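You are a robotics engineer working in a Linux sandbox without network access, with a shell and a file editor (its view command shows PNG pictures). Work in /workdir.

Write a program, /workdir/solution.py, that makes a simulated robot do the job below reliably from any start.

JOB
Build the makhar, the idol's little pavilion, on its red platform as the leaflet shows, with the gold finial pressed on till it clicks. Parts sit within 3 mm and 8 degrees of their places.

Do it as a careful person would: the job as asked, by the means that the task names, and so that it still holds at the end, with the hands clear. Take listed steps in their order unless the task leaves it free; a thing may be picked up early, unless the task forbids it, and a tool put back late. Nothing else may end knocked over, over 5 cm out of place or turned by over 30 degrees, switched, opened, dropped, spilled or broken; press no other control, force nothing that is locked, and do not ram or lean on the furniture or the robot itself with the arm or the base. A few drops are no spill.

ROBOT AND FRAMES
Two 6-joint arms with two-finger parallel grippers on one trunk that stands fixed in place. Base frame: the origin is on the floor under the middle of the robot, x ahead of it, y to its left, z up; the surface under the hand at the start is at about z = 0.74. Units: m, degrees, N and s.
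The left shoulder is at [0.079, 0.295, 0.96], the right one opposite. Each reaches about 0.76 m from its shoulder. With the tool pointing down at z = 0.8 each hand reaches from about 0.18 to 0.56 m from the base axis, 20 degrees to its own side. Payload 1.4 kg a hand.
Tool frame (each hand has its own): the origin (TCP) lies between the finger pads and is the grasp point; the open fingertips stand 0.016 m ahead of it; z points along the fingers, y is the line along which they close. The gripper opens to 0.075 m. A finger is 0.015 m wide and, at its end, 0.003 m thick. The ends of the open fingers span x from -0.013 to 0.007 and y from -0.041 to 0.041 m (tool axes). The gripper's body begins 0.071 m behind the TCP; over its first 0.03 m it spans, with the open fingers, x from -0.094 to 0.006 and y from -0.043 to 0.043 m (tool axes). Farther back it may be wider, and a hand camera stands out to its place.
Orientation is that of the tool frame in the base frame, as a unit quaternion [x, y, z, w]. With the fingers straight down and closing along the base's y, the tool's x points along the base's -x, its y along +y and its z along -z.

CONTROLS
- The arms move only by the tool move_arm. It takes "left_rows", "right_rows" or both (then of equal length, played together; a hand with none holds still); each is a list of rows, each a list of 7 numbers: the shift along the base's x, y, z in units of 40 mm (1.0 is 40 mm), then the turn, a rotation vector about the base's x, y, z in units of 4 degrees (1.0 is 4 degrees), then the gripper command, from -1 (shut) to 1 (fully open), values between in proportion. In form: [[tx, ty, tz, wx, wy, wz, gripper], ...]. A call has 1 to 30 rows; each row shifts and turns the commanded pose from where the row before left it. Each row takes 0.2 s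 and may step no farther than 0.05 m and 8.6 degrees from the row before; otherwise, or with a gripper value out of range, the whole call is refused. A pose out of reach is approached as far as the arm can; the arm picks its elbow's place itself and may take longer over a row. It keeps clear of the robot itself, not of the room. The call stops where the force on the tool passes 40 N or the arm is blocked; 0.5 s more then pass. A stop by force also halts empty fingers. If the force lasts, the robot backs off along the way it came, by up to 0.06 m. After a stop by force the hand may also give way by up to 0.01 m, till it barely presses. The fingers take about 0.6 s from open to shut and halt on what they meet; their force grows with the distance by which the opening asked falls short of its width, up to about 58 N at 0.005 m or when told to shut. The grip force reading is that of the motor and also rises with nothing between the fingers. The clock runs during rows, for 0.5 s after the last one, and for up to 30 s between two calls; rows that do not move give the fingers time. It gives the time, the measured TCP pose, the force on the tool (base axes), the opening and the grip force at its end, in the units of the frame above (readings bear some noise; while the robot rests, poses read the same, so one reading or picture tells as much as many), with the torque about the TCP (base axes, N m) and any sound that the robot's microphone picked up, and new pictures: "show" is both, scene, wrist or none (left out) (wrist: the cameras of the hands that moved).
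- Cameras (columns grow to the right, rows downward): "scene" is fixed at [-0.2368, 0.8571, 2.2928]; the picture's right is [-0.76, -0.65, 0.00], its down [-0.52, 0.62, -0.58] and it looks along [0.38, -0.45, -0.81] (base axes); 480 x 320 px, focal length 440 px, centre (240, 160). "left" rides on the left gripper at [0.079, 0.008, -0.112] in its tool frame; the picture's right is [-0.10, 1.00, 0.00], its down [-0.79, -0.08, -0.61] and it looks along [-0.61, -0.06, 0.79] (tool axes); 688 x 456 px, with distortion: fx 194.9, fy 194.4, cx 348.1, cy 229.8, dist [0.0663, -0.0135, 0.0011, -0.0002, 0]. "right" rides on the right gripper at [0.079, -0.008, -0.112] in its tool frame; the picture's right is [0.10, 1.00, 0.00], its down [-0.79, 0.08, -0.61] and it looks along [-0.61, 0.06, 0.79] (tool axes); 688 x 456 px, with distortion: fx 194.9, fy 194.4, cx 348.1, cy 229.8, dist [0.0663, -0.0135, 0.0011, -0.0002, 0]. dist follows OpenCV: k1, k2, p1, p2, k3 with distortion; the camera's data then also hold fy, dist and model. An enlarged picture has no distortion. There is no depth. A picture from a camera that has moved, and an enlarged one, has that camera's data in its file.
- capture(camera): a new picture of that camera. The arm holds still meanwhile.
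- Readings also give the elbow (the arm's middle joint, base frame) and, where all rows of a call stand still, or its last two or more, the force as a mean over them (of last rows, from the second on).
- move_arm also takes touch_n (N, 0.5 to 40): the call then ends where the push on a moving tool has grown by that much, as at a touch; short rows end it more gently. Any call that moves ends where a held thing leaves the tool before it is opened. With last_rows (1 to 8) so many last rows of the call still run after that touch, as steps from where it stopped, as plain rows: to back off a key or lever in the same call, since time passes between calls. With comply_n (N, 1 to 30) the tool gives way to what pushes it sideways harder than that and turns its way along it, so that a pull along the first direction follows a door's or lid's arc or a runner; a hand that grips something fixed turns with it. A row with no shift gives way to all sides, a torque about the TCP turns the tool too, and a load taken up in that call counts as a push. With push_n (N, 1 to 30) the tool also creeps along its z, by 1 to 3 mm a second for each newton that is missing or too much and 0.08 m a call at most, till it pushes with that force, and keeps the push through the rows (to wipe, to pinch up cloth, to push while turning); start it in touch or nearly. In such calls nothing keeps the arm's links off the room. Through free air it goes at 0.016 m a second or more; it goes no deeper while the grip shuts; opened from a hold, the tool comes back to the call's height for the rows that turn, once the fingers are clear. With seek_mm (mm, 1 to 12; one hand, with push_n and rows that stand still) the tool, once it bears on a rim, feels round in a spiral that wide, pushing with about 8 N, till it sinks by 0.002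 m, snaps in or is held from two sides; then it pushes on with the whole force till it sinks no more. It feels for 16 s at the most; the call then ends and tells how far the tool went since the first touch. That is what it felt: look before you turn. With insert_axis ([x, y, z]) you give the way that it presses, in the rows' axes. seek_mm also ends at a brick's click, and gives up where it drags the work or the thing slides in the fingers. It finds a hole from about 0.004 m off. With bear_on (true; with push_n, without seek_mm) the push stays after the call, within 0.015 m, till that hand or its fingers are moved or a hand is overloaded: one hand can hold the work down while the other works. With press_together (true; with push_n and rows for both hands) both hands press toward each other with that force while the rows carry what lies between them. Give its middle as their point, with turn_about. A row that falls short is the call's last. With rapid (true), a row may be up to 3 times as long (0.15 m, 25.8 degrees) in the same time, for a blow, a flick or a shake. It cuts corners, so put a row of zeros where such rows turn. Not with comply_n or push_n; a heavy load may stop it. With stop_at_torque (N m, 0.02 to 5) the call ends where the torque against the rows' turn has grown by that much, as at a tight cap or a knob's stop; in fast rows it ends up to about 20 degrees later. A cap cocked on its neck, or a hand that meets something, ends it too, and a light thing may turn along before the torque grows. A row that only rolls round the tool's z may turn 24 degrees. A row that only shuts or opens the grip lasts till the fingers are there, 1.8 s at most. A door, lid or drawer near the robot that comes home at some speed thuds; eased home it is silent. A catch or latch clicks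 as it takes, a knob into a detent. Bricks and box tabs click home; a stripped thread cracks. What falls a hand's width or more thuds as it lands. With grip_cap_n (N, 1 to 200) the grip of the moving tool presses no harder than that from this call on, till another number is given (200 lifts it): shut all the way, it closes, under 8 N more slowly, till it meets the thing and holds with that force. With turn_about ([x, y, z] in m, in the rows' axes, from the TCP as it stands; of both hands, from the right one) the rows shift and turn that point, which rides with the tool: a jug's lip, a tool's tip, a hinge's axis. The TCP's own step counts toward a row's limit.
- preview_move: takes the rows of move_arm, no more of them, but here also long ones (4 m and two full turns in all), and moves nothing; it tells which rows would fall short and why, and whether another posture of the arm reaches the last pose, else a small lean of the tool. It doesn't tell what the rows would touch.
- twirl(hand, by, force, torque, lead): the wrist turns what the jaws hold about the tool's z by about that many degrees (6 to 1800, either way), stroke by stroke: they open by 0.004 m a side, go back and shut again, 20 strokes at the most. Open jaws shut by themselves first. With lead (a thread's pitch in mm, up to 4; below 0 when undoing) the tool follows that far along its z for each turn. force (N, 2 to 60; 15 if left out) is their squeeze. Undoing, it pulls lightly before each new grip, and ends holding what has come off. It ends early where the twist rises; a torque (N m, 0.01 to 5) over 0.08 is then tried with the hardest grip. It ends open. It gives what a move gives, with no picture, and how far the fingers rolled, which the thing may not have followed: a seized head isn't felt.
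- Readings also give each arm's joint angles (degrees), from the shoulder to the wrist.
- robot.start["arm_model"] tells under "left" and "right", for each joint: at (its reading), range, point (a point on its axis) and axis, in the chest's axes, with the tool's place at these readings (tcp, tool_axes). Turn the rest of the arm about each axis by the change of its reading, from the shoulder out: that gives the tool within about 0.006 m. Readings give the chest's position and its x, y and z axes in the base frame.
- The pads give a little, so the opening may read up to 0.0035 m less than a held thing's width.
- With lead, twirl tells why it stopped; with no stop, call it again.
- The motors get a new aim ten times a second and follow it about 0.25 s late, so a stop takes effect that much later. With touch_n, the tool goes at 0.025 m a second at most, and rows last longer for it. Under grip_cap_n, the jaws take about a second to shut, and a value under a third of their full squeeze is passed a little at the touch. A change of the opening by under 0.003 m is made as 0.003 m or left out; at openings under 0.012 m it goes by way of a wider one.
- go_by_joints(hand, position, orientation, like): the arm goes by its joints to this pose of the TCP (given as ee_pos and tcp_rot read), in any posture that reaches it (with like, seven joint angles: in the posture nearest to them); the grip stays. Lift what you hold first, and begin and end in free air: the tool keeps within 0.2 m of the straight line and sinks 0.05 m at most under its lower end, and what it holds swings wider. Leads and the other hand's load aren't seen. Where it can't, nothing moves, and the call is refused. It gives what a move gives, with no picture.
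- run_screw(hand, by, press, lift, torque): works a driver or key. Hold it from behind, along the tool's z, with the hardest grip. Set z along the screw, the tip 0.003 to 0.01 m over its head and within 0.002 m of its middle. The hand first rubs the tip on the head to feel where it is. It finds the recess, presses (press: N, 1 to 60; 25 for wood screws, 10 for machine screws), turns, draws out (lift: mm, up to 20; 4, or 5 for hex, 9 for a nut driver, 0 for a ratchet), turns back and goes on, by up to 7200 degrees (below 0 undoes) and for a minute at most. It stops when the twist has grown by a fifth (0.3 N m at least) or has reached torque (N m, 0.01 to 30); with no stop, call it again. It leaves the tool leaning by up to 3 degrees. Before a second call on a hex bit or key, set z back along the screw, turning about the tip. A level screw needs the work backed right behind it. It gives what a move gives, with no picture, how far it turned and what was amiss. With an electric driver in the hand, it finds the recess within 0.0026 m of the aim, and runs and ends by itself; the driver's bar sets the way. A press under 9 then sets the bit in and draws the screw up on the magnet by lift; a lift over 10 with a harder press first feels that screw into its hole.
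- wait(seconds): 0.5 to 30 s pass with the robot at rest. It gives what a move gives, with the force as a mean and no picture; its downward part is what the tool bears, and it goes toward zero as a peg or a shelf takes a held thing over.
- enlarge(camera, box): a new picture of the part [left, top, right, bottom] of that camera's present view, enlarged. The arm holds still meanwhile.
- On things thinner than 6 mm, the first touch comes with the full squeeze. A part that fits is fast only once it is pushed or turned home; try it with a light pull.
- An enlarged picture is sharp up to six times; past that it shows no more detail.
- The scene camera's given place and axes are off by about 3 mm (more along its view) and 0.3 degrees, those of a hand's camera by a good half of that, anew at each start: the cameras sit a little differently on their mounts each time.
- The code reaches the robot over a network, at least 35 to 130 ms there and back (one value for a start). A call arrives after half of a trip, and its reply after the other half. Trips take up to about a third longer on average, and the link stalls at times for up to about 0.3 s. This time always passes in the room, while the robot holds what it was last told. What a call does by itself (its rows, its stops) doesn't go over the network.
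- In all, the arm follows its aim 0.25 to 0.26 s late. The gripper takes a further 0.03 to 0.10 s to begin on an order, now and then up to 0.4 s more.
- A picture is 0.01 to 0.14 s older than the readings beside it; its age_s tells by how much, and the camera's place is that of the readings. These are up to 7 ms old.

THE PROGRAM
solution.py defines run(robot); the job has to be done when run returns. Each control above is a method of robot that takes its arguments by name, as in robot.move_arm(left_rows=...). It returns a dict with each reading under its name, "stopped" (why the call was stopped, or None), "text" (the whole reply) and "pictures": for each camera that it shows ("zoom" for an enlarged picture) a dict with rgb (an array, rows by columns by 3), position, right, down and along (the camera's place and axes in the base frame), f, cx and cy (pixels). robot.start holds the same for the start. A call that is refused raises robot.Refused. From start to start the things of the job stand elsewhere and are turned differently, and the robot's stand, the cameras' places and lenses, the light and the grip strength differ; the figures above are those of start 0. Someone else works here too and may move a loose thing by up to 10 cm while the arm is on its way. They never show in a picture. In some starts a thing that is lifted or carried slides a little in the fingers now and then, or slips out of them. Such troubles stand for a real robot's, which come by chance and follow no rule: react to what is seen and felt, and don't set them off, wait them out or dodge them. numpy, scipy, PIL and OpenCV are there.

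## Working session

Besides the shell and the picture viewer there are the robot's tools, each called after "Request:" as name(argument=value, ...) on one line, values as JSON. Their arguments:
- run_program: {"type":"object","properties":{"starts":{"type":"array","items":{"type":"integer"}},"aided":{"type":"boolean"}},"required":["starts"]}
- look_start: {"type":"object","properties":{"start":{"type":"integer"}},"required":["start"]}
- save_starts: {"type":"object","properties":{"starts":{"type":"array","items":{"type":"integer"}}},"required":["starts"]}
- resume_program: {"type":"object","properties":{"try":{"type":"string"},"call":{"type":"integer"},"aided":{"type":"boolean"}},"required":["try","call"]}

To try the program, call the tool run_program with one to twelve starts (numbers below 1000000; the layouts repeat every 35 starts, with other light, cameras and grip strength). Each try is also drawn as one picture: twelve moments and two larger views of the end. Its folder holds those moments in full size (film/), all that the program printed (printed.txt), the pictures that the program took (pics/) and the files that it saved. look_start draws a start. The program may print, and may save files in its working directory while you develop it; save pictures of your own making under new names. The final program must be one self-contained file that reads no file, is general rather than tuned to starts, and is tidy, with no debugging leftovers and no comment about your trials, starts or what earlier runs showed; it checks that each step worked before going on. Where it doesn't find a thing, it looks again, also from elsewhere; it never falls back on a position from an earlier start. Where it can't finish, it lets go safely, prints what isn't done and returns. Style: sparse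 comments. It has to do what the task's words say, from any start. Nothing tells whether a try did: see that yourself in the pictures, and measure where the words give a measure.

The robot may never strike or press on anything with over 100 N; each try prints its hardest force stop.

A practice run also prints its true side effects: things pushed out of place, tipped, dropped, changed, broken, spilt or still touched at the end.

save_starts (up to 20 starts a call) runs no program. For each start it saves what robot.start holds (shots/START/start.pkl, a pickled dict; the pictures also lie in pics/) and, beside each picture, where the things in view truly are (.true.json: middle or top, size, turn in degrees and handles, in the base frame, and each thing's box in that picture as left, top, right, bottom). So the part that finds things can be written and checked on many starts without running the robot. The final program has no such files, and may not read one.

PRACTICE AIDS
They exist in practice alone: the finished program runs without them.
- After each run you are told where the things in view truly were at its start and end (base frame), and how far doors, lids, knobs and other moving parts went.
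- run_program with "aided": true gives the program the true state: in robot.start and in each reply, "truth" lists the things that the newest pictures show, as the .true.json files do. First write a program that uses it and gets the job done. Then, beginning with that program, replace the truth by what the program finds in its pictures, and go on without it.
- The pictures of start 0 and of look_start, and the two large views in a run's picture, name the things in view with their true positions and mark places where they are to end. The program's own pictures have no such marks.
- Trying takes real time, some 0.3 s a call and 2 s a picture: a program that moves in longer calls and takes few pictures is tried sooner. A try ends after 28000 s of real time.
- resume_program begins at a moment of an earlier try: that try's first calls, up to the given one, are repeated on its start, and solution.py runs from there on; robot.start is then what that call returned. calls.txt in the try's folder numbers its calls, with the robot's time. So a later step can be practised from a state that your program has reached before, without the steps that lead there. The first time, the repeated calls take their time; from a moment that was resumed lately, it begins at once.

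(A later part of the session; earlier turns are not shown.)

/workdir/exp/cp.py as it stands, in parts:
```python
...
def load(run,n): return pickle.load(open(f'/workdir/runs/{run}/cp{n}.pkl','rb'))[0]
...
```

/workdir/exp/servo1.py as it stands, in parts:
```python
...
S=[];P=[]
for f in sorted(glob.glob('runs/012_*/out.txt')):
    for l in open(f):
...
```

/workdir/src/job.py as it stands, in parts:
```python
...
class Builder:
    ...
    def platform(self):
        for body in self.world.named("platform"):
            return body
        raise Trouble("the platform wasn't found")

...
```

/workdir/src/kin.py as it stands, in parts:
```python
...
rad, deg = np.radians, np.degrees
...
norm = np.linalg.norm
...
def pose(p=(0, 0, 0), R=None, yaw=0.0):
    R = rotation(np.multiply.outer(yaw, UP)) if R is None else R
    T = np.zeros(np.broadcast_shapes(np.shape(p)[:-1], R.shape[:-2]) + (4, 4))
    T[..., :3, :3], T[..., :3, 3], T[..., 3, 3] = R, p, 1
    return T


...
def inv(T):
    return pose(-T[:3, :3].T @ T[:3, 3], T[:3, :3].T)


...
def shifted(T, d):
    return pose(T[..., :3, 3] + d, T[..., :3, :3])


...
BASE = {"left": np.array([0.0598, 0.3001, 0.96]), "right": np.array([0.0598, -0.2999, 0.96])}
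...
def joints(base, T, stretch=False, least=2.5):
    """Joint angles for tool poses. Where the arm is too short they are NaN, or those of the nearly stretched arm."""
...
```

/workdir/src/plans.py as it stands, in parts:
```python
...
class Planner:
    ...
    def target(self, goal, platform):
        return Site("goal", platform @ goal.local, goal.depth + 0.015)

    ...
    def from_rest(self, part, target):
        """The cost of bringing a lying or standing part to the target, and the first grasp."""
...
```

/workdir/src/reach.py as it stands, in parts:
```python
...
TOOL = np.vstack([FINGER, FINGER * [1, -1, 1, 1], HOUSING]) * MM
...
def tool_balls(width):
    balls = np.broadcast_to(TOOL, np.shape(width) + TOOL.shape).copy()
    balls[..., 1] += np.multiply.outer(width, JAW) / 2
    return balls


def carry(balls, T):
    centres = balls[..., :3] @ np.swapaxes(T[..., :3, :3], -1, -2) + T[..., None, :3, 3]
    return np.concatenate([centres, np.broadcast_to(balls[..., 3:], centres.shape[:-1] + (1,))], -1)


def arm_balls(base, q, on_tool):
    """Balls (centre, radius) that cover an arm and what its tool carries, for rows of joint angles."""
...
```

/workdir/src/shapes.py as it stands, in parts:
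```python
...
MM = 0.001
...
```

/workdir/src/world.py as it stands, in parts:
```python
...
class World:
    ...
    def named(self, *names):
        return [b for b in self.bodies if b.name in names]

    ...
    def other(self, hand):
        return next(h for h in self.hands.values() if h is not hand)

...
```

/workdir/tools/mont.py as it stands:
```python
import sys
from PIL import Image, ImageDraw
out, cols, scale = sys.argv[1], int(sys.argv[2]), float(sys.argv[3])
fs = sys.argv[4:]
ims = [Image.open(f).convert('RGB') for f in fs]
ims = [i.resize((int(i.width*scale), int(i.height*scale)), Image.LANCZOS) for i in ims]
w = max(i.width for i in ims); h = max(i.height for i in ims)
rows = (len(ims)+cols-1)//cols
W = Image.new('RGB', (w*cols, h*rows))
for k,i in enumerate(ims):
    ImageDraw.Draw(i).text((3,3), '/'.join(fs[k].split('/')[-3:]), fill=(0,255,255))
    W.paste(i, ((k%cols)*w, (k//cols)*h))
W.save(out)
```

Request:
resume_program(try="043_start277", call=674)

```text
start 277: the program ran to its end; ended at 579 s after 3 calls; force stops 0; side effects: none; picture: runs/045_start277/film.png
truly, at the start (base frame, m): red platform middle [0.516, 0.005, 0.759], turned 78.0 degrees; yellow seat middle [0.35, 0.198, 0.761], turned -90.0 degrees; green back panel middle [0.483, -0.385, 0.812], turned 0.0 degrees; green railing middle [0.438, -0.175, 0.779], turned -90.0 degrees; green railing middle [0.438, -0.275, 0.779], turned -90.0 degrees; cream pillar middle [0.61, -0.395, 0.859], turned -90.0 degrees; cream pillar middle [0.61, -0.315, 0.859], turned -90.0 degrees; cream pillar middle [0.61, -0.235, 0.859], turned -90.0 degrees; cream pillar middle [0.61, -0.155, 0.859], turned -90.0 degrees; red beam middle [0.334, -0.225, 0.766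], turned -90.0 degrees; orange arch middle [0.493, -0.23, 0.783], turned -90.0 degrees; red beam middle [0.388, -0.225, 0.766], turned -90.0 degrees; orange arch middle [0.549, -0.23, 0.783], turned -90.0 degrees; red roof middle [0.539, 0.275, 0.794], turned -90.0 degrees; yellow corner dome middle [0.414, 0.355, 0.768], turned 152.0 degrees; yellow corner dome middle [0.465, 0.412, 0.768], turned 147.0 degrees
truly, at the end (base frame, m): red platform middle [0.516, 0.005, 0.759], turned 78.0 degrees; yellow seat middle [0.511, 0.006, 0.777], turned -12.0 degrees; green back panel middle [0.462, 0.016, 0.816], turned 78.0 degrees; green railing middle [0.533, 0.082, 0.783], turned -12.0 degrees; green railing middle [0.499, -0.071, 0.783], turned -12.0 degrees; cream pillar middle [0.479, 0.093, 0.857], turned -75.0 degrees; cream pillar middle [0.553, -0.083, 0.858], turned -72.0 degrees; cream pillar middle [0.446, -0.059, 0.858], turned -27.0 degrees; cream pillar middle [0.586, 0.07, 0.857], turned -42.0 degrees; red beam middle [0.532, 0.082, 0.924], turned -13.0 degrees; orange arch middle [0.57, -0.006, 0.916], turned -102.0 degrees; red beam middle [0.5, -0.071, 0.924], turned 167.0 degrees; orange arch middle [0.462, 0.017, 0.916], turned -102.0 degrees; red roof middle [0.527, 0.276, 0.794], turned -92.0 degrees; yellow corner dome middle [0.414, 0.355, 0.768], turned 152.0 degrees; yellow corner dome middle [0.465, 0.412, 0.768], turned 147.0 degrees
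```

```bash
cd /workdir && cp keep/solution038.py solution.py && cmp solution.py runs/043_start280/solution.py && cmp solution.py runs/039_start202/solution.py && echo "final file = tested file"; python tools/lint.py; for f in runs/04[4-9]_*/peek.txt; do echo "== $f"; grep -E "time_s|ee_pos|width|force|stop|heard" $f; echo; done
```

```text
final file = tested file
unused globals []
unused methods []
unread attributes []
defined twice []
long [] suspicious []
== runs/044_start254/peek.txt
time_s: 117.2
left_ee_pos: [0.2962, 0.0076, 1.0069]
left_ft_force: [0.1, 1.4, -1.3]
left_width: 0.075
left_finger_force: 0.1
right_ee_pos: [0.2929, -0.0379, 1.0155]
right_ft_force: [0.7, -1.1, 0.2]
right_width: 0.0629
right_finger_force: 51.8
stops so far: 1
stopped in row 4 (left hand): the arm was blocked (hand on the other arm); the commanded pose is now the measured one

== runs/045_start277/peek.txt
time_s: 578.9
left_ee_pos: [0.481, 0.2829, 0.8732]
left_ft_force: [-0.6, -0.4, -0.3]
left_width: 0.0
left_finger_force: 43.5
right_ee_pos: [0.5287, -0.1738, 1.008]
right_ft_force: [0.9, -0.2, 1.0]
right_width: 0.075
right_finger_force: 0.1
stopped in row 4 (left hand): the held thing left the tool; the commanded pose is now the measured one
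```

```bash
cd /workdir; cat src/plans.py; cat exp/sol_dev.py; cat exp/devrun.py; cat exp/cp.py
```

```text
from eyes import *
from copy import deepcopy

# the leaflet's steps: part, its places on the platform, height, heading, how deep it goes on
STEPS = [("seat", [PEG_AT], DECK, 0, 10), ("railing", [(-78, 0), (78, 0)], DECK - 12, 90, 12), ("back panel", [(0, 55)], DECK - 12, 0, 12),
         ("pillar", POSTS, DECK, 0, 16.8), ("beam", [(-78, 0), (78, 0)], 178, 90, 45), ("arch", [(0, 55), (0, -55)], 190, 0, 33),
         ("roof", [(0, 0)], 202, 0, 21), ("corner dome", POSTS, 208, 0, 15), ("orange dome", [(0, 0)], 228, 0, 58),
         ("green dome", [(0, 0)], 252, 0, 34), ("finial", [(0, 0)], 274, 0, 12)]


class Goal:
    def __init__(self, name, at, z, yaw, depth):
        self.name, self.local, self.depth = name, pose(np.r_[at, z] * MM, yaw=rad(yaw)), depth * MM
        self.part, self.slack = None, 0.7 if name in ("railing", "back panel") else 1.0
        self.proud = 0.004 * (name == "finial")  # so far it may stand above its place until it is pressed


class Planner:
    """Chooses hands and grasps, with a stop on the table or a handover where one grasp won't do."""

    def __init__(self, world):
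        self.world, self.ease = world, 0.0

    def rated(self, site, shape, grasps, ease=0.0):
        return site.rate(shape, grasps, list(self.world.hands.values()), self.ease + ease)

    def target(self, goal, platform):
        return Site("goal", platform @ goal.local, goal.depth + 0.015)

    def clearings(self, part):
        """A few level, empty spots to put a part down on."""
        front = max(b.T[0, 3] for b in self.world.named("rack", "board")) - 0.2
        spots = np.stack(grid(np.arange(front + part.shape.radius, 0.56, 0.015), np.arange(-0.6, 0.6, 0.015), 0), 1)
        room = np.minimum(0.77 - part.shape.radius - norm(spots, axis=1), 0.08)
        for body in self.world.bodies:
            local = apply(inv(body.T), spots + body.centre[2] * UP)
            outside = np.maximum(body.shape.lo - local, local - body.shape.hi)
            if body is not part:
                room = np.minimum(room, (abs(outside[:, :2].max(1)) + 0.015 if body.name == "board" else outside.max(1)) - part.shape.radius)
        found = {(norm(spots[:, :2] - [0.36, y], axis=1) - 2 * room + (room < 0.022)).argmin() for y in (0, 0.14, -0.14)}
        return [spots[k] + self.world.ground(spots[k], part) * UP for k in found if room[k] > 0.022]

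    def stops(self, part):
        sites, shape = [], part.shape
        for spot in self.clearings(part):
            for k, T in enumerate(shape.rests):
                feet = apply(T, shape.corners)
                steady = np.ptp(feet[feet[:, 2] < 0.3 * MM], axis=0)[:2].min() > apply(T, shape.middle)[2]
                if steady or shape.round and k == len(shape.rests) - 1:
                    for yaw in np.arange(0, 360 if k else 360 / len(symmetries(shape)), 45):
                        sites.append(Site("table", pose(spot, yaw=rad(yaw)) @ T, 0.03, 2 if steady else 4))
        return sites

    def handovers(self, part, grasps, holds, things):
        """Sites at which the other hand can take a part from one of the holds (cost, hand, grasp, width, pick)."""
        sites = []
        for cost, hand, grasp, width, pick in holds:
            side = np.sign(hand.base[1])
            x, z, yaw, lean, roll = grid((0.3, 0.38, 0.46), (0.92, 1.02, 1.12), (-20, -50, -80), (20, 50, 85), (-80, -40, 0, 40, 80))
            tools = tool_pose((0, 0, 0), side * rad(yaw), rad(lean)) @ turn(UP, roll)
            tools = shifted(tools, np.stack([x, 0 * x, z], 1) - tools[:, :3, :3] @ apply(inv(grasp), part.shape.centre))
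            q = joints(hand.root, np.stack([tools, shifted(tools, -FAR * tools[:, :3, 2])], 1))
            effort, seen = strain(q).mean(1), set()
            on_tool = np.vstack([tool_balls(min(width + 0.013, OPEN)), carry(part_balls(part.shape), inv(grasp))])
            for k in np.argsort(effort):
                kind = yaw[k], lean[k], roll[k]
                wanted = effort[k] < 1 and kind not in seen and len(seen) < 60 / len(holds)
                if wanted and gaps(arm_balls(hand.root, q[k], on_tool), things).min() > 0.03:
                    seen.add(kind)
                    site = Site("air", tools[k] @ inv(grasp), 0, cost + effort[k] + 2.5)
                    site.hands, site.giver = [self.world.other(hand).name], (pick, tools[k])
                    site.others = arm_balls(hand.root, q[k], on_tool[:len(TOOL)]).reshape(-1, 4) + [0, 0, 0, 0.004]
                    sites.append(self.rated(site, part.shape, grasps))
        return sites

    def onward(self, part, sources, target, things, best=(np.inf, [])):
        """The cheapest chain from some sites to the target, with up to two stops on the table."""
        best, stops = min(best, cheapest_chain([sources, [target]], things, best[0]), key=lambda found: found[0]), []
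        for count in (1, 2):
            if best[0] > min(site.extra for site in sources) + 3.5 * count:
                stops = stops or [self.rated(site, part.shape, target.grasps) for site in self.stops(part)]
                best = min(best, cheapest_chain([sources] + [stops] * count + [[target]], things, best[0]), key=lambda found: found[0])
        return best

    def from_rest(self, part, target):
        """The cost of bringing a lying or standing part to the target, and the first grasp."""
        things, grasps = self.world.things(part), grasps_of(part.shape)
        self.rated(target, part.shape, grasps)
        rise = target.rise if norm(part.T[:3, 3] - target.T[:3, 3]) < target.rise else 0.03
        skews = [0, -12, 12, -24, 24] if not part.parent or part.T[2, 2] < 0.98 else [0, -8, 8] if part.name in ("arch", "beam") else [0]
        skews += [-36, 36] * (part.name == "back panel" and bool(part.T[2, 2] < 0.7))
        cost, first = np.inf, None
        for ways in ([(0, 0, 0.013)], [(abs(skew) / 8 + extra, skew, gape) for skew in skews for extra, gape in ((0, 0.013), (1, 0.007))]):
            sources = [self.rated(Site("rest", part.T, rise, *way), part.shape, grasps) for way in ways]
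            sources = [site for site in sources if self.holds(site, things, 1)]
            if not sources:
                continue
            cost, legs = self.onward(part, sources, target, things)
            self.legs = legs  # dev
            first = legs[0][0] if legs else None
            holds = [hold for site in sources for hold in self.holds(site, things)] if cost > 4 and part.shape.radius > 0.035 else []
            if holds:
                airs = self.handovers(part, grasps, sorted(holds, key=lambda hold: hold[0])[:6], things)
                cost, legs = self.onward(part, airs, target, things, (cost, [])) if airs else (cost, [])
                first = legs[0][0].site.giver[0] if legs else first
                self.legs = legs or self.legs  # dev
            if first:
                break
        return cost, first

    def roomier(self, part):
        """The sideways shift that takes a small lying part clear of what it lies against."""
        if part.name not in ("finial", "corner dome") or abs(part.T[2, 2]) > 0.7:
            return np.zeros(3)
        things, balls = self.world.things(part, *self.world.under(part.centre)), carry(part_balls(part.shape), part.T)
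        shifts = np.outer(sorted(np.arange(-7, 8) * 0.002, key=abs), unit(np.cross(part.T[:3, 2], UP)))
        room = np.minimum(gaps(balls + np.pad(shifts, ((0, 0), (0, 1)))[:, None], things, floor=0).min(1), 0.012)
        return shifts[room.argmax() if room[0] < min(0.007, room.max() - 0.003) else 0]

    def rolling(self, part):
        """A high, loose hold of a part that can be kept while it is rolled clear."""
        shift, grasps = self.roomier(part), grasps_of(part.shape)
        for lift in (0.004, 0.007, 0.01, 0.013) if shift.any() else ():
            sites = [[self.rated(Site("table", shifted(part.T, lift * UP + d), 0, gape=0.007), part.shape, grasps)] for d in (0, shift)]
            for take, _ in cheapest_chain(sites, self.world.things(part))[1]:
                return take
        return None

    def nudging(self, panel, upright):
        """A pose of the shut fingertips that pushes back a panel that leans to the +y side of its upright pose."""
        sites = [self.rated(Site("rest", upright @ pose(d * Y), 0, gape=0), panel.shape, touches_of(panel.shape)) for d in (0, 0.02)]
        for site in sites:
            site.cost[:, :, 1:] = np.inf
        return next((touch for touch, _ in cheapest_chain([sites[:1], sites[1:]], self.world.things(panel))[1]), None)

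    def pressing(self, part):
        """A way to take hold of a seated part with the wrist nearly over it."""
        site = self.rated(Site("rest", shifted(part.T, -0.003 * UP), 0), part.shape, grasps_of(part.shape))
        h, g, s = np.nonzero(site.cost < np.inf)
        site.cost[h, g, s] += 25 * norm((site.tools(g, s)[:, :3, :3] @ [CRANK, 0, HAND + WRIST])[:, :2], axis=1)
        return next((hold[-1] for hold in self.holds(site, self.world.things(part))), None)

    def holds(self, site, things, count=6):
        """A few good and unlike ways to pick a part up."""
        found, extra = [], np.tile(site.grasps.costs, (2, 1))
        while len(found) < count:
            total = site.cost.min(2) + extra
            h, g = np.unravel_index(total.argmin(), total.shape)
            if total[h, g] == np.inf:
                break
            if site.settle(h, g, extra[h], things):
                pick, tools = Move(site, h, g), site.grasps.tools
                found.append((total[h, g] + site.extra, self.world.hands[pick.hand], tools[g], pick.width, pick))
                extra[h, norm((tools - tools[g]) * [1, 1, 1, 30], axis=(1, 2)) < 0.9] = np.inf
        return found

    def leaving(self, hand, site):
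        """The cost of leaving the held part at a site, and the move for it."""
        part, h = hand.load, HANDS.index(hand.name)
        site = self.rated(site.for_hand(hand.name), part.shape, Grasps([inv(part.local)], [None], [hand.width + MM], [0]), 0.002)
        while site.cost.min() < np.inf and not site.settle(h, 0, np.zeros(1), self.world.things(part)):
            pass
        return site.cost.min(), Move(site, h, 0)

    def aside(self, hand):
        """A move that lays the held part down: in a steady pose, or else just as it hangs."""
        part, anyhow = hand.load, []
        balls = np.vstack([tool_balls(hand.width), carry(part_balls(part.shape), part.local)])
        for spot, lean in [(spot, lean) for spot in self.clearings(part) for lean in range(-30, 60, 15)]:
            tool = tool_pose(spot, np.arctan2(*(spot - hand.base)[1::-1]), rad(lean))
            middle, lowest = apply(tool @ part.local, part.shape.centre), (carry(balls, tool) @ [0, 0, 1, -1]).min()
            anyhow.append(Site("table", shifted(tool @ part.local, spot - [*middle[:2], lowest - MM]), 0.03, 10 + 300 * (middle[2] - lowest)))
        ways = [(cost + site.extra, move) for site in self.stops(part) + anyhow for cost, move in [self.leaving(hand, site)] if cost < np.inf]
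        return min(ways, key=lambda way: way[0], default=(0, None))[1]

    def from_hand(self, hand, target, patience):
        """What to do with a held part: a move that leaves it somewhere, or one by which the other hand takes it."""
        cost, move = self.leaving(hand, target)
        if cost < 3.5 + patience:
            return move
        part = hand.load
        things, grasps, sources = self.world.things(part), grasps_of(part.shape), []
        for site in self.stops(part):
            effort, site.giver = self.leaving(hand, site)
            if effort < np.inf:
                site.extra += effort
                sources.append(self.rated(site, part.shape, grasps))
        airs = self.handovers(part, grasps, [(0, hand, inv(part.local), hand.width, None)], things) if part.shape.radius > 0.035 else []
        legs = self.onward(part, sources + airs, self.rated(target, part.shape, grasps), things, (cost - patience, []))[1] if sources + airs else []
        if legs:
            return legs[0][0] if legs[0][0].site.kind == "air" else legs[0][0].site.giver
        if cost < np.inf:
            return move
        there_and_back = [hold for site in airs for hold in self.holds(site, things, 1)] if self.holds(target, things, 1) else []
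        return min(there_and_back, key=lambda hold: hold[0])[-1] if there_and_back else self.aside(hand)

    def rehearse(self, goals, T, wanted):
        """What the wanted goals would cost if all were filled in order with the platform at T, and the arms a little shorter."""
        world, costs = deepcopy(self.world, {id(shape): shape for shape in SHAPES.values()}), {}
        world.named("platform")[0].local = T
        for hand in world.hands.values():
            hand.base = hand.base - 0.012 * X
        for goal in goals:
            for part in sorted([b for b in world.named(goal.name) if not b.placed], key=lambda b: b.T[2, 2] < 0.98)[:1]:
                if goal in wanted:
                    part.local = shifted(part.local, Planner(world).roomier(part))
                    costs[goal] = min(Planner(world).from_rest(part, self.target(goal, T))[0] - 4 * (part.T[2, 2] < 0.98), 20)
                part.parent, part.local, part.placed = None, T @ goal.local, True
        return costs

    def towing(self, goals, platform, handle, home):
        """If some part is hard to reach, the two moves that slide the platform by a handle to a better place near its home."""
        now, things = self.rehearse(goals, platform.T, goals), self.world.things(platform, *[b for b in self.world.bodies if b.placed])
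        hard, options = [goal for goal in now if now[goal] > 6.5], []
        self.now = now  # dev
        balls, grasps = carry(part_balls(platform.shape), platform.T), grasps_of(handle.shape)
        need, off = np.minimum(gaps(balls, things, floor=0) - MM, 0.006), platform.centre - home
        limit = max(0.041, norm(off))
        for way in spokes(12) if hard else ():
            free = np.cumprod([norm(off + d * way) < limit and (gaps(balls + np.r_[d * way, 0], things, floor=0) > need).all()
                               for d in np.arange(0.004, limit, 0.004)]).sum()
            if free > 2:
                T = shifted(platform.T, 0.004 * free * way)
                options.append((sum(self.rehearse(goals, T, hard).values()), T))
        self.options = options  # dev
        for cost, T in sorted(options, key=lambda option: option[0])[:3]:
            if cost < sum(map(now.get, hard)) - 3 and sum(self.rehearse(goals, T, goals).values()) < sum(now.values()) - 3:
                sites = [[self.rated(Site("table", at, 0), handle.shape, grasps)] for at in (handle.T, T @ inv(platform.T) @ handle.T)]
                for leg in cheapest_chain(sites, self.world.things(handle))[1]:
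                    return leg
        return None
import sys
sys.path.insert(0,'/workdir/exp')
import devrun
def run(robot):
    devrun.main(robot)
"""development wrapper: logs, overlays, checkpoints"""
import sys,os,pickle,time,traceback,shutil
os.environ['OPENBLAS_NUM_THREADS']='1'
def main(robot,resume=None,stop=None,hook=None,drops=None):
    shutil.copytree('/workdir/src','src',ignore=shutil.ignore_patterns('__pycache__'))
    sys.path[:0]=[os.path.abspath('src'),'/workdir/exp']
    import job,draw
    from job import note,keep
    note.file=open('out.txt','w'); os.mkdir('k'); keep.folder='k'; t=time.time()
    class Stop(BaseException): pass
    def checkpoint(B,name,*more):
        n=note.calls+keep.shots; r=B.arms.robot; recent=B.eyes.recent
        B.arms.robot=B.eyes.robot=None; B.eyes.recent=[]
        pickle.dump((B,note.calls,keep.shots,more),open(f'cp{n}.pkl','wb'))
        B.arms.robot=B.eyes.robot=r; B.eyes.recent=recent
        note('CHECKPOINT',name,'real %d cpu %d sim %d'%(time.time()-t,time.process_time(),B.arms.reply['time_s']))
        if name==stop or os.path.exists('/workdir/STOP') or os.path.exists('STOP'): raise Stop
    job.Builder.checkpoint=checkpoint; more=()
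    ev=open('events.pkl','wb'); depth=[0]
    def enc(W,v):
        if isinstance(v,job.Body): return ('body',int(v.slots[0]))
        if isinstance(v,job.Hand): return ('hand',v.name)
        if isinstance(v,job.Picture): return ('pic',v.number,v.f,v.c)
        if isinstance(v,dict): return ('val',{k:x for k,x in v.items() if k!='pictures'})
        return ('val',v)
    def wrap(name):
        f=getattr(job.World,name)
        def g(W,*a):
            if not depth[0]: pickle.dump((note.calls+keep.shots,name,[enc(W,v) for v in a]),ev); ev.flush()
            depth[0]+=1
            try: return f(W,*a)
            finally: depth[0]-=1
        setattr(job.World,name,g)
    for name in 'take track attach shake clamp rest add forget put measure loosen'.split(): wrap(name)
    if drops:
        import random; rnd=random.Random(os.getcwd()); drops=list(drops); play=job.Arms.play; state={}
        fill=job.Builder.fill
        def fill2(B,goal):
            state.clear()
            if goal.name in drops and goal.part is None: drops.remove(goal.name); state['h']=rnd.uniform(.022,.05)
            return fill(B,goal)
        job.Builder.fill=fill2
        def play2(A,hand,aims):
            if state and hand.load and hand.jaw==0 and hand.load.name!='platform':
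                z0=state.setdefault('z',hand.aim[2,3]); k=next((k for k,T in enumerate(aims) if T[2,3]-z0>state['h']),None)
                if k is not None:
                    play(A,hand,aims[:k+1]); note('DROPTEST',hand.load.name,'%.0f'%(1000*(hand.read[2,3]-z0))); state.clear()
                    rows=lambda w,k:{hand.name+'_rows':[[0]*6+[2*w/.075-1]]*k}
                    A.call('move_arm',**rows(min(.075,hand.width+.008),3)); A.take(hand,A.call('move_arm',**rows(0,3)),hand.aim)
                    raise job.Trouble('test stop')
            return play(A,hand,aims)
        job.Arms.play=play2
    if resume:
        B,note.calls,keep.shots,more=pickle.load(open(resume,'rb')); B.arms.robot=B.eyes.robot=robot
        for h in B.hands: h.last_jaw=h.jaw; h.held=h.width
        B.spots=getattr(B,"spots",[job.np.array([.49,.071,B.platform.centre[2]])])
    else: B=job.Builder(robot)
    try: hook(B,job,*more) if hook else B.run() if hasattr(B,'run') else B.build()
    except Stop: pass
    except Exception: note('CRASH',traceback.format_exc()); print(traceback.format_exc()[-80:])
    import resource
    note('END placed',sum(g.part is not None for g in B.goals),'real %d cpu %d sim %d mem %d'%(time.time()-t,time.process_time(),B.arms.reply['time_s'],resource.getrusage(0).ru_maxrss/1024))
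    pickle.dump(keep.log,open('keep.pkl','wb'))
import sys,pickle,glob,time; sys.path[:0]=['/workdir/src','/workdir/exp']
from job import *
np.set_printoptions(precision=3,suppress=True,linewidth=160)
def load(run,n): return pickle.load(open(f'/workdir/runs/{run}/cp{n}.pkl','rb'))[0]
def lean(T): return round(deg(np.arccos(-T[2,2])))
def full(site,things):
    """check every option"""
    for h in range(2):
        g,s=np.nonzero((site.cost[h]<np.inf)&~site.checked[h]); n=len(g)
        for k in range(0,n,50): site.check(h,g[k:k+50],s[k:k+50],things)
        print(site.kind,HANDS[h],'reach',n,'free',(site.cost[h]<np.inf).sum(),'best %.1f'%site.cost[h].min(), 'widths',sorted(set((site.grasps.widths[(site.cost[h]<np.inf).any(1)]*1000).round())))
    return site
def why(site,W,part,h=0,top=6):
    """the least bad options and what they hit"""
    g,s=np.nonzero(site.cost[h]<np.inf)
    if not len(g): print('no reach'); return
    at,lifted,back=site.stages(site.tools(g,s))
    q=joints(site.roots[h],np.stack([at,(at+back)/2,back,at,(at+lifted)/2,lifted]))
    balls=arm_balls(site.roots[h],np.nan_to_num(q),tool_balls(np.repeat([site.opening(g),site.grasps.widths[g]-MM],3,0)))
    bodies=[b for b in W.bodies if b is not part]
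    G=np.array([gaps(balls,[(b.shape,b.T)],floor=0).min(0) for b in bodies]+[gaps(balls,[]).min(0),gaps(balls,[(TRUNK,np.eye(4))],floor=0).min(0)])
    names=[b.name for b in bodies]+['table','trunk']
    for k in np.argsort(-G.min((0,2)))[:top]:
        print('lean',lean(at[k]),'z',at[k][:3,2],'x',at[k][:3,0],[(names[j],round(G[j,k].min()/MM,1),(TOOL[G[j,k].argmin(),:3]/MM).round().tolist() if G[j,k].argmin()<len(TOOL) else 'link%d'%(G[j,k].argmin()-len(TOOL))) for j in np.argsort(G[:,k].min(1))[:2]])
def pics(run):
    """k-number -> (Picture, fitted T, quality, name)"""
    files=sorted(glob.glob(f'/workdir/runs/{run}/pics/*_zoom.png'),key=lambda f:int(f.split('/')[-1].split('_')[0]))
    log={e[0]:e for e in pickle.load(open(f'/workdir/runs/{run}/keep.pkl','rb'))}
    def get(k):
        _,(n,gains),T,f,c,fT,q,name=log[k]
        return Picture(dict(rgb=cv2.imread(files[n])[...,::-1],f=f,cx=c[0]+.5,cy=c[1]+.5),T,gains),fT,q,name
    get.log=log
    return get
```

```bash
cd /workdir && python tools/mont.py /tmp/c.png 2 1.0 runs/044_start254/pics/*_zoom.png runs/043_start254/pics/195_zoom.png; cat runs/044_start254/peek.txt | grep -E "rot|pos"; echo; grep -l "on the other arm" runs/*/log.txt 2>/dev/null | head; ls runs/038_start155; grep -h -c "PICK.* air" runs/0*/log.txt 2>/dev/null | tr '\n' ' '
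```

```text
left_ee_pos: [0.2962, 0.0076, 1.0069]
left_tcp_rot: [0.601, 0.607, -0.117, 0.506]
right_ee_pos: [0.2929, -0.0379, 1.0155]
right_tcp_rot: [0.786, -0.488, -0.129, -0.357]
chest position: [0.0001, -0.0001, 0.9598]
stopped in row 4 (left hand): the arm was blocked (hand on the other arm); the commanded pose is now the measured one

calls.txt
cp1028.pkl
cp106.pkl
cp1065.pkl
cp121.pkl
cp170.pkl
cp260.pkl
cp303.pkl
cp343.pkl
cp363.pkl
cp384.pkl
cp404.pkl
cp452.pkl
cp484.pkl
cp526.pkl
cp572.pkl
cp617.pkl
cp675.pkl
cp719.pkl
cp760.pkl
cp824.pkl
cp873.pkl
cp913.pkl
cp951.pkl
cp986.pkl
events.pkl
film
film.png
k
keep.pkl
out.txt
pics
printed.txt
solution.py
src
```

View /tmp/c.png

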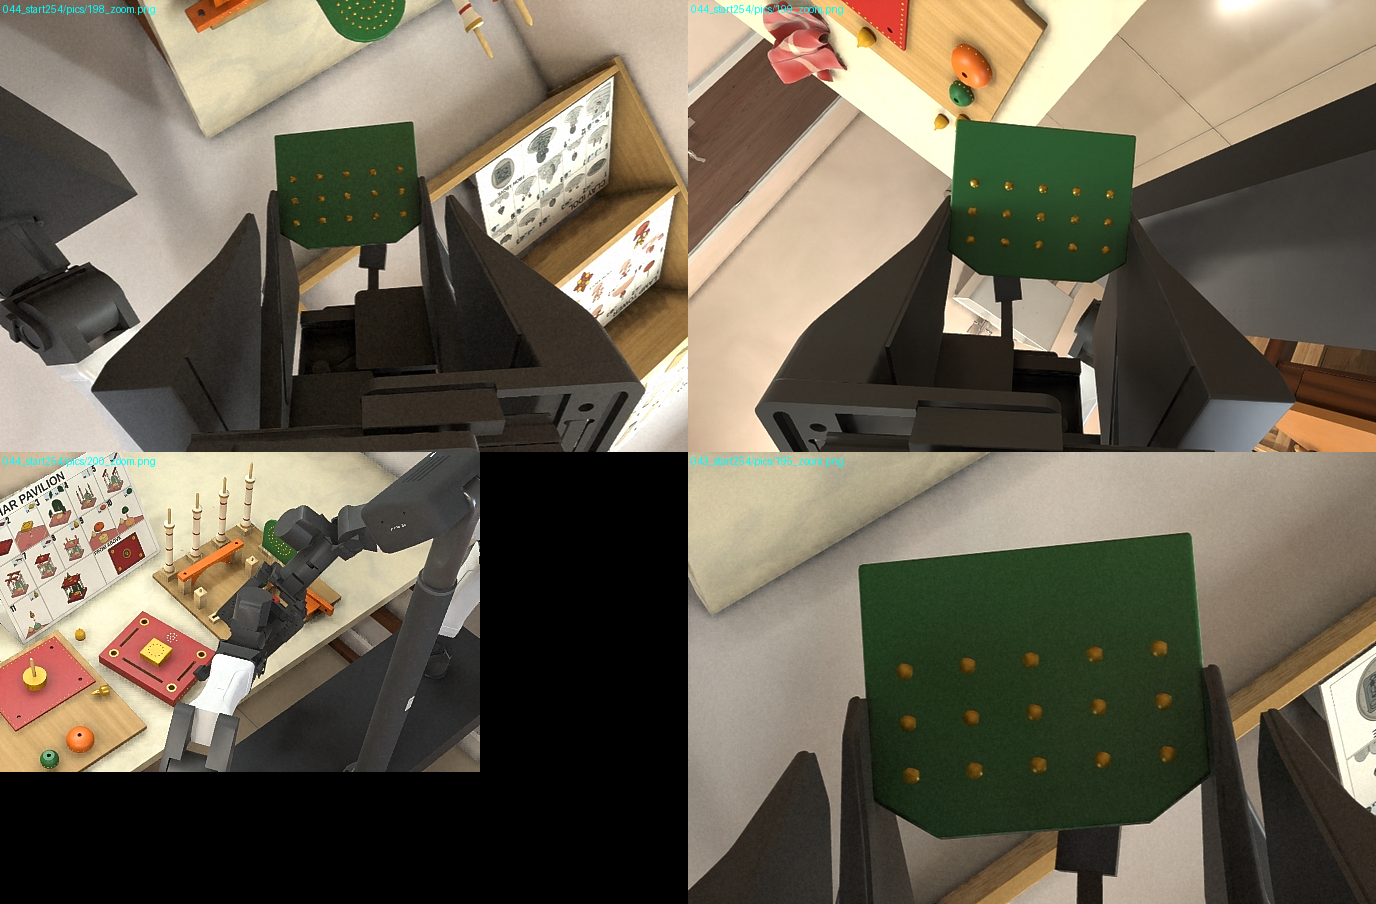

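```bash
cd /workdir && ls runs/*/out.txt | wc -l; grep -H "blocked" runs/0[2-9]*/out.txt | cut -c1-200; echo; grep -H "PICK.* air" runs/02[2-9]*/out.txt runs/03*/out.txt | sed 's#runs/##; s#/out.txt##' | cut -c1-210
```

```text
137
runs/020_start15/out.txt:201 TEXT stopped in row 2 (left hand): the arm was blocked; the commanded pose is now the measured one ['stops so far: 1']
runs/020_start15/out.txt:204 TROUBLE stopped in row 2 (left hand): the arm was blocked; the commanded pose is now the measured one
runs/020_start15/out.txt:214 TEXT stopped in row 2 (left hand): the arm was blocked; the commanded pose is now the measured one ['stops so far: 2']
runs/020_start15/out.txt:217 TROUBLE stopped in row 2 (left hand): the arm was blocked; the commanded pose is now the measured one
runs/020_start9/out.txt:202 TEXT stopped in row 2 (left hand): the arm was blocked; the commanded pose is now the measured one ['stops so far: 1']
runs/020_start9/out.txt:205 TROUBLE stopped in row 2 (left hand): the arm was blocked; the commanded pose is now the measured one
runs/021_start55/out.txt:764 TEXT stopped in row 25 (right hand): the arm was blocked (forearm on something outside); the commanded pose is now the measured one ['the right forearm leant on something,
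runs/021_start55/out.txt:764 TROUBLE stopped in row 25 (right hand): the arm was blocked (forearm on something outside); the commanded pose is now the measured one
runs/021_start55/out.txt:766 TEXT stopped in row 4 (right hand): the arm was blocked; the commanded pose is now the measured one ['the right forearm leant on something, up to 24 N', 'hardest press of 
runs/021_start55/out.txt:768 TEXT stopped in row 3 (right hand): the arm was blocked; the commanded pose is now the measured one ['the right forearm leant on something, up to 21 N', 'hardest press of 
runs/021_start55/out.txt:768 TROUBLE stopped in row 3 (right hand): the arm was blocked; the commanded pose is now the measured one
runs/021_start55/out.txt:770 TEXT stopped in row 5 (right hand): the arm was blocked (forearm on something outside); the commanded pose is now the measured one ['the right forearm leant on something, 
runs/021_start55/out.txt:772 TEXT stopped in row 4 (right hand): the arm was blocked; the commanded pose is now the measured one ['the right forearm leant on something, up to 15 N', 'hardest press of 
runs/021_start55/out.txt:772 TROUBLE stopped in row 4 (right hand): the arm was blocked; the commanded pose is now the measured one
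runs/021_start55/out.txt:774 TEXT stopped in row 7 (right hand): the arm was blocked (forearm on something outside); the commanded pose is now the measured one ['the right forearm leant on something, 
runs/021_start55/out.txt:776 TEXT stopped in row 4 (right hand): the arm was blocked (forearm on something outside); the commanded pose is now the measured one ['the right forearm leant on something, 
runs/021_start55/out.txt:776 TROUBLE stopped in row 4 (right hand): the arm was blocked (forearm on something outside); the commanded pose is now the measured one
runs/021_start55/out.txt:778 TEXT stopped in row 4 (right hand): the arm was blocked (forearm on something outside); the commanded pose is now the measured one ['the right forearm leant on something, 
runs/021_start55/out.txt:787 TEXT stopped in row 8 (right hand): the arm was blocked (forearm on something outside); the commanded pose is now the measured one ['the right forearm leant on something, 
runs/021_start9/out.txt:724 TEXT stopped in row 18 (right hand): the arm was blocked; the commanded pose is now the measured one ['the right forearm leant on something, up to 15 N', 'stops so far: 1']
runs/021_start9/out.txt:724 TROUBLE stopped in row 18 (right hand): the arm was blocked; the commanded pose is now the measured one
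runs/021_start9/out.txt:823 TEXT stopped in row 27 (right hand): the arm was blocked; the commanded pose is now the measured one ['the right forearm leant on something, up to 29 N', 'stops so far: 2']

022_start14:588 PICK arch left air [0.28 0.03 1.14] lean 66 grasp [-32.56   0.     6.9 ] [ 0.87  0.   -0.5 ]
022_start16:274 PICK back panel left air [0.31 0.04 1.12] lean 48 grasp [-44.03   0.    64.93] [ 0.61  0.   -0.79]
022_start16:606 PICK arch left air [0.3  0.04 1.13] lean 61 grasp [-32.07   0.     8.83] [ 0.71 -0.   -0.71]
022_start21:529 PICK arch left air [0.27 0.04 1.05] lean 60 grasp [-57.62   0.     5.91] [ 0.92  0.   -0.38]
022_start7:568 PICK arch left air [0.27 0.04 1.15] lean 60 grasp [-57.62   0.     5.91] [ 0.92  0.   -0.38]
023_start13:268 PICK back panel left air [0.29 0.04 1.12] lean 67 grasp [-44.7  -0.   62.4] [ 0.87  0.   -0.5 ]
023_start13:604 PICK arch left air [0.28 0.03 1.14] lean 73 grasp [-32.54   0.     4.91] [ 0.97  0.   -0.26]
023_start23:259 PICK back panel left air [0.31 0.04 1.02] lean 67 grasp [-44.7  -0.   62.4] [ 0.87  0.   -0.5 ]
023_start23:272 PICK back panel left air [0.36 0.04 1.14] lean 45 grasp [-44.7   0.   62.4] [ 0.87  0.   -0.5 ]
023_start23:587 PICK arch left air [0.27 0.04 1.15] lean 60 grasp [-57.62   0.     5.91] [ 0.92 -0.   -0.38]
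023_start26:732 PICK arch left air [0.28 0.03 1.13] lean 67 grasp [-32.38   0.     7.88] [ 0.79  0.   -0.61]
023_start29:566 PICK arch left air [0.27 0.04 1.15] lean 60 grasp [-57.62   0.     5.91] [ 0.92  0.   -0.38]
023_start34:601 PICK arch left air [0.28 0.03 1.15] lean 73 grasp [-36.9    0.     7.57] [ 0.99  0.   -0.13]
023_start7:599 PICK arch left air [0.29 0.05 1.05] lean 60 grasp [-57.62   0.     5.91] [ 0.92  0.   -0.38]
026_start18:818 PICK pillar left air [0.46 0.01 1.12] lean 70 grasp [-4.64  0.   94.14] [ 0.97  0.   -0.26]
027_start58:269 PICK back panel left air [0.29 0.04 1.12] lean 61 grasp [-44.59   0.    63.27] [ 0.79  0.   -0.61]
027_start58:585 PICK arch left air [0.29 0.05 1.05] lean 60 grasp [-57.62  -0.     5.91] [ 0.92 -0.   -0.38]
027_start64:553 PICK arch left air [0.27 0.04 1.15] lean 60 grasp [-57.62  -0.     5.91] [ 0.92  0.   -0.38]
027_start67:300 PICK back panel left air [0.28 0.03 1.16] lean 50 grasp [32.93  0.   98.03] [-0.79  0.   -0.61]
027_start71:677 PICK arch left air [0.29 0.06 1.15] lean 66 grasp [-61.59   0.     9.11] [ 0.97  0.   -0.26]
027_start90:609 PICK arch left air [0.42 0.02 1.1 ] lean 58 grasp [-37.26  19.79   6.  ] [ 0.13 -0.99 -0.  ]
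027_start90:922 PICK arch left air [0.44 0.03 1.14] lean 56 grasp [-32.07   0.     8.83] [ 0.71 -0.   -0.71]
029_start44:609 PICK beam left air [0.28 0.04 1.13] lean 66 grasp [-47.59  -0.     9.11] [ 0.97  0.   -0.26]
029_start48:253 PICK back panel left air [0.29 0.04 1.12] lean 67 grasp [-44.7   0.   62.4] [ 0.87  0.   -0.5 ]
029_start67:948 PICK arch left air [0.44 0.04 1.16] lean 50 grasp [81.1 15.5  6. ] [ 0. -1. -0.]
030_start42:593 PICK arch left air [0.27 0.04 1.05] lean 60 grasp [-57.62   0.     5.91] [ 0.92  0.   -0.38]
030_start48:263 PICK back panel left air [0.29 0.04 1.12] lean 67 grasp [-44.7   0.   62.4] [ 0.87  0.   -0.5 ]
030_start48:628 PICK arch left air [0.35 0.01 1.15] lean 48 grasp [-36.59   0.     9.11] [ 0.97 -0.   -0.26]
030_start49:560 PICK arch left air [0.3  0.05 1.15] lean 60 grasp [-57.62  -0.     5.91] [ 0.92  0.   -0.38]
030_start56:601 PICK arch left air [0.27 0.04 1.15] lean 60 grasp [-57.62   0.     5.91] [ 0.92  0.   -0.38]
030_start61:574 PICK arch left air [0.27 0.05 1.14] lean 66 grasp [-57.56   0.     6.9 ] [ 0.87 -0.   -0.5 ]
030_start69:545 PICK arch left air [0.43 0.03 1.13] lean 83 grasp [-36.9    0.     7.57] [ 0.99  0.   -0.13]
031_start1:309 PICK back panel left air [0.29 0.   1.14] lean 79 grasp [-6.57  0.   86.66] [ 0.97  0.   -0.26]
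031_start13:131 PICK seat left air [0.3  0.01 0.93] lean 52 grasp [ 5.14  0.   20.66] [-0.61 -0.   -0.79]
031_start13:269 PICK back panel left air [0.29 0.04 1.12] lean 66 grasp [-44.7   0.   62.4] [ 0.87  0.   -0.5 ]
031_start14:585 PICK arch left air [0.28 0.03 1.14] lean 66 grasp [-32.56  -0.     6.9 ] [ 0.87  0.   -0.5 ]
038_start141:680 PICK arch left air [0.28 0.03 1.14] lean 73 grasp [-36.59   0.     9.11] [ 0.97 -0.   -0.26]
038_start144:597 PICK arch left air [0.27 0.04 1.15] lean 60 grasp [-57.62   0.     5.91] [ 0.92  0.   -0.38]
038_start148:272 PICK back panel left air [0.29 0.04 1.12] lean 67 grasp [-44.7   0.   62.4] [ 0.87  0.   -0.5 ]
038_start148:610 PICK arch left air [0.29 0.03 1.15] lean 54 grasp [-32.62   0.     5.91] [ 0.92 -0.   -0.38]
038_start153:250 PICK back panel left air [0.29 0.04 1.12] lean 66 grasp [-44.7   0.   62.4] [ 0.87  0.   -0.5 ]
038_start153:637 PICK arch left air [0.35 0.01 1.15] lean 48 grasp [-36.59   0.     9.11] [ 0.97 -0.   -0.26]
038_start163:234 PICK back panel left air [0.29 0.04 1.12] lean 60 grasp [-44.59  -0.    63.27] [ 0.79  0.   -0.61]
038_start163:580 PICK arch left air [0.27 0.04 1.05] lean 60 grasp [-57.62   0.     5.91] [ 0.92  0.   -0.38]
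038_start169:573 PICK arch left air [0.27 0.04 1.15] lean 60 grasp [-57.62   0.     5.91] [ 0.92  0.   -0.38]
```

```bash
cd /workdir && cat > /tmp/g.py <<'E'
from plans import *
np.set_printoptions(precision=3,suppress=True,linewidth=160)
Tl=pose([0.2962, 0.0076, 1.0069],Rotation.from_quat([0.601, 0.607, -0.117, 0.506]).as_matrix())
Tr=pose([0.2929, -0.0379, 1.0155],Rotation.from_quat([0.786, -0.488, -0.129, -0.357]).as_matrix())
print(inv(Tr)@Tl)
print(deg(joints(BASE['left'],Tl)),deg(joints(BASE['right'],Tr)))
br=arm_balls(BASE['right'],joints(BASE['right'],Tr),tool_balls(0.063))
for f in (0,.005,.01,.015,.02):
  T=shifted(Tl,f*Tl[:3,2])
  bl=arm_balls(BASE['left'],joints(BASE['left'],T),tool_balls(0.075))
  d=norm(bl[:,None,:3]-br[None,:,:3],axis=-1)-bl[:,None,3]-br[None,:,3]
  i,j=np.unravel_index(d.argmin(),d.shape); print(f,d.min(),TOOL[i]/MM,TOOL[j]/MM)
E
PYTHONPATH=exp:src:$PYTHONPATH python /tmp/g.py; cat runs/043_start254/pics/195_zoom.json | tr -d ' \n'; echo; cat runs/044_start254/pics/198_zoom.json | tr -d ' \n'
```

```text
[[ 0.119 -0.01   0.993 -0.024]
 [-0.038 -0.999 -0.005 -0.011]
 [ 0.992 -0.037 -0.119  0.038]
 [ 0.     0.     0.     1.   ]]
[-52.877 -19.34  136.423   0.402  -4.311  33.936] [ 43.416 -13.384 117.382  36.925  23.515 -64.466]
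0 -6.613674952540838e-05 [-80.75 -11.25 -55.    11.25] [-80.75  11.25 -55.    11.25]
0.005 -0.0017571059708378356 [-80.75 -11.25 -55.    11.25] [-80.75  11.25 -55.    11.25]
0.01 -0.0023193883871400756 [-80.75 -11.25 -55.    11.25] [-80.75  11.25 -55.    11.25]
0.015 -0.004466443690176371 [-80.75 -11.25 -55.    11.25] [-58.429   9.286 -42.      9.286]
0.02 -0.009178516517149835 [-80.75 -11.25 -55.    11.25] [-58.429   9.286 -42.      9.286]
{"position":[0.2617,0.1517,1.019],"right":[0.8163,0.1876,0.5463],"down":[-0.5396,-0.0897,0.8371],"along":[0.2061,-0.9781,0.028],"f":906.2,"cx":348.8,"cy":395.5,"age_s":0.025}
{"position":[0.2688,0.142,1.0031],"right":[0.8212,0.1905,0.5379],"down":[-0.541,-0.0403,0.8401],"along":[0.1818,-0.9809,0.0699],"f":390.4,"cx":349.3,"cy":254.5,"age_s":0.045}
```

```bash
cd /workdir && diff -rq src keep/src038 -x __pycache__; cat > exp/air_off.py <<'E'
"""handover plans at logged checkpoints: cost and least gap between the hands, near the tips and behind them"""
from cp import *
import re,os
def clearance(W,move):
    hand=W.hands[move.hand]; giver=W.other(hand); Tg=move.site.giver[1]
    a=carry(tool_balls(move.opening),move.tool); b=carry(tool_balls(move.site.giver[0].width if move.site.giver[0] else giver.width),Tg)
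    d=norm(a[:,None,:3]-b[None,:,:3],axis=-1)-a[:,None,3]-b[None,:,3]; far=norm(TOOL[:,:3],axis=1)>0.05
    return 'tips %.0f behind %.0f'%(d[:,~far].min()/MM,d[:,far].min()/MM)
if __name__=='__main__':
  for run in sys.argv[1:]:
    cps=sorted(int(re.findall(r'cp(\d+)',f)[0]) for f in glob.glob(f'/workdir/runs/{run}/cp*.pkl'))
    for l in open(f'/workdir/runs/{run}/out.txt'):
        m=re.match(r'(\d+) PICK (.*) (left|right) air',l)
        if m:
            B=load(run,max(c for c in cps if c<=int(m[1]))); W=B.world
            goal=next(g for g in B.goals if not g.part)
            out=[]
            for part in [b for b in W.named(goal.name) if not b.placed]:
                cost,first=B.planner.from_rest(part,B.planner.target(goal,B.platform.T)); leg=B.planner.legs[0][0] if first else None
                out.append((round(float(cost),1),leg and (clearance(W,leg) if leg.site.kind=='air' else f'{len(B.planner.legs)} legs')))
            print(run,goal.name,out,flush=True)
E
R="022_start14 022_start16 022_start21 023_start26 023_start34 027_start71 027_start90 030_start69 038_start141 038_start144 038_start148 038_start153 038_start163 038_start169"; time PYTHONPATH=exp:src:$PYTHONPATH OPENBLAS_NUM_THREADS=1 python exp/air_off.py $R | tee /tmp/air_old.txt
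```

```text
022_start14 arch [(4.6, 'tips 32 behind 45'), (4.5, 'tips 32 behind 32')]
022_start16 back panel [(3.5, 'tips 53 behind 18')]
022_start16 arch [(3.5, 'tips 32 behind 19'), (6.5, 'tips 8 behind 20')]
022_start21 arch [(4.3, 'tips 31 behind 19'), (4.5, 'tips 32 behind 31')]
023_start26 arch [(4.2, 'tips 32 behind 32'), (4.2, 'tips 32 behind 32')]
023_start34 arch [(6.3, 'tips 11 behind 23'), (6.5, 'tips 11 behind 33')]
027_start71 arch [(5.2, 'tips 34 behind 35'), (5.7, 'tips 30 behind 20')]
027_start90 arch [(6.3, 'tips 13 behind 36'), (9.9, '2 legs')]
027_start90 arch [(5.8, '1 legs')]
030_start69 arch [(6.2, 'tips 11 behind 23'), (6.7, 'tips 33 behind 32')]
038_start141 arch [(5.0, 'tips 12 behind 23'), (5.5, 'tips 30 behind 20')]
038_start144 arch [(4.1, 'tips 31 behind 19'), (4.2, 'tips 48 behind 19')]
038_start148 back panel [(3.7, 'tips 24 behind 14')]
038_start148 arch [(5.9, 'tips 11 behind 10'), (5.4, 'tips 53 behind 33')]
038_start153 back panel [(4.0, 'tips 25 behind 26')]
038_start153 arch [(5.9, 'tips 12 behind 23'), (6.0, 'tips 12 behind 23')]
038_start163 back panel [(3.6, 'tips 24 behind 14')]
038_start163 arch [(4.5, 'tips 31 behind 19'), (4.7, 'tips 32 behind 44')]
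038_start169 arch [(4.1, 'tips 31 behind 19'), (4.1, 'tips 31 behind 19')]
real	0m29.525s
user	0m28.560s
sys	0m0.139s
```

```bash
cd /workdir && cat tools/ed.py; python - <<'E'
import glob,re,collections
rows=[]
for f in sorted(glob.glob('runs/02[2-9]*/out.txt')+glob.glob('runs/03*/out.txt')):
    L=open(f).read().split('\n')
    for i,l in enumerate(L):
        m=re.match(r'(\d+) INSERT (.*) (left|right) .*lean \S+ \[(.*)\]',l)
        if m:
            try: e=float(m[4].split()[2])
            except: continue
            nxt=next((x for x in L[i+1:] if re.match(r'\d+ (PLACED|TROUBLE)',x)),'')
            if e<36: rows.append((e,f.split('/')[1],m[2],nxt[:70]))
for r in sorted(rows): print(r)
E
grep -l "force on the tool passed" runs/*/out.txt; ls -d runs/*_start{9,44,79,114} 2>/dev/null
```

```text
def sub(f,a,b,n=1):
    f='/workdir/src/'+f+'.py' if '/' not in f else f
    s=open(f).read(); assert s.count(a)>=1,(f,a); assert n==0 or s.count(a)==n,(f,a,s.count(a)); open(f,'w').write(s.replace(a,b))
def between(f,a,b,new):
    """replace from the start of a up to the start of b (None: the end)"""
    f='/workdir/src/'+f+'.py' if '/' not in f else f
    s=open(f).read(); assert s.count(a)==1,(f,a,s.count(a)); i=s.index(a); j=len(s) if b is None else s.index(b,i+1); open(f,'w').write(s[:i]+new+s[j:])
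runs/012_start9
runs/020_start9
runs/021_start9
runs/022_start9
runs/028_start79
runs/029_start44
runs/033_start114
```

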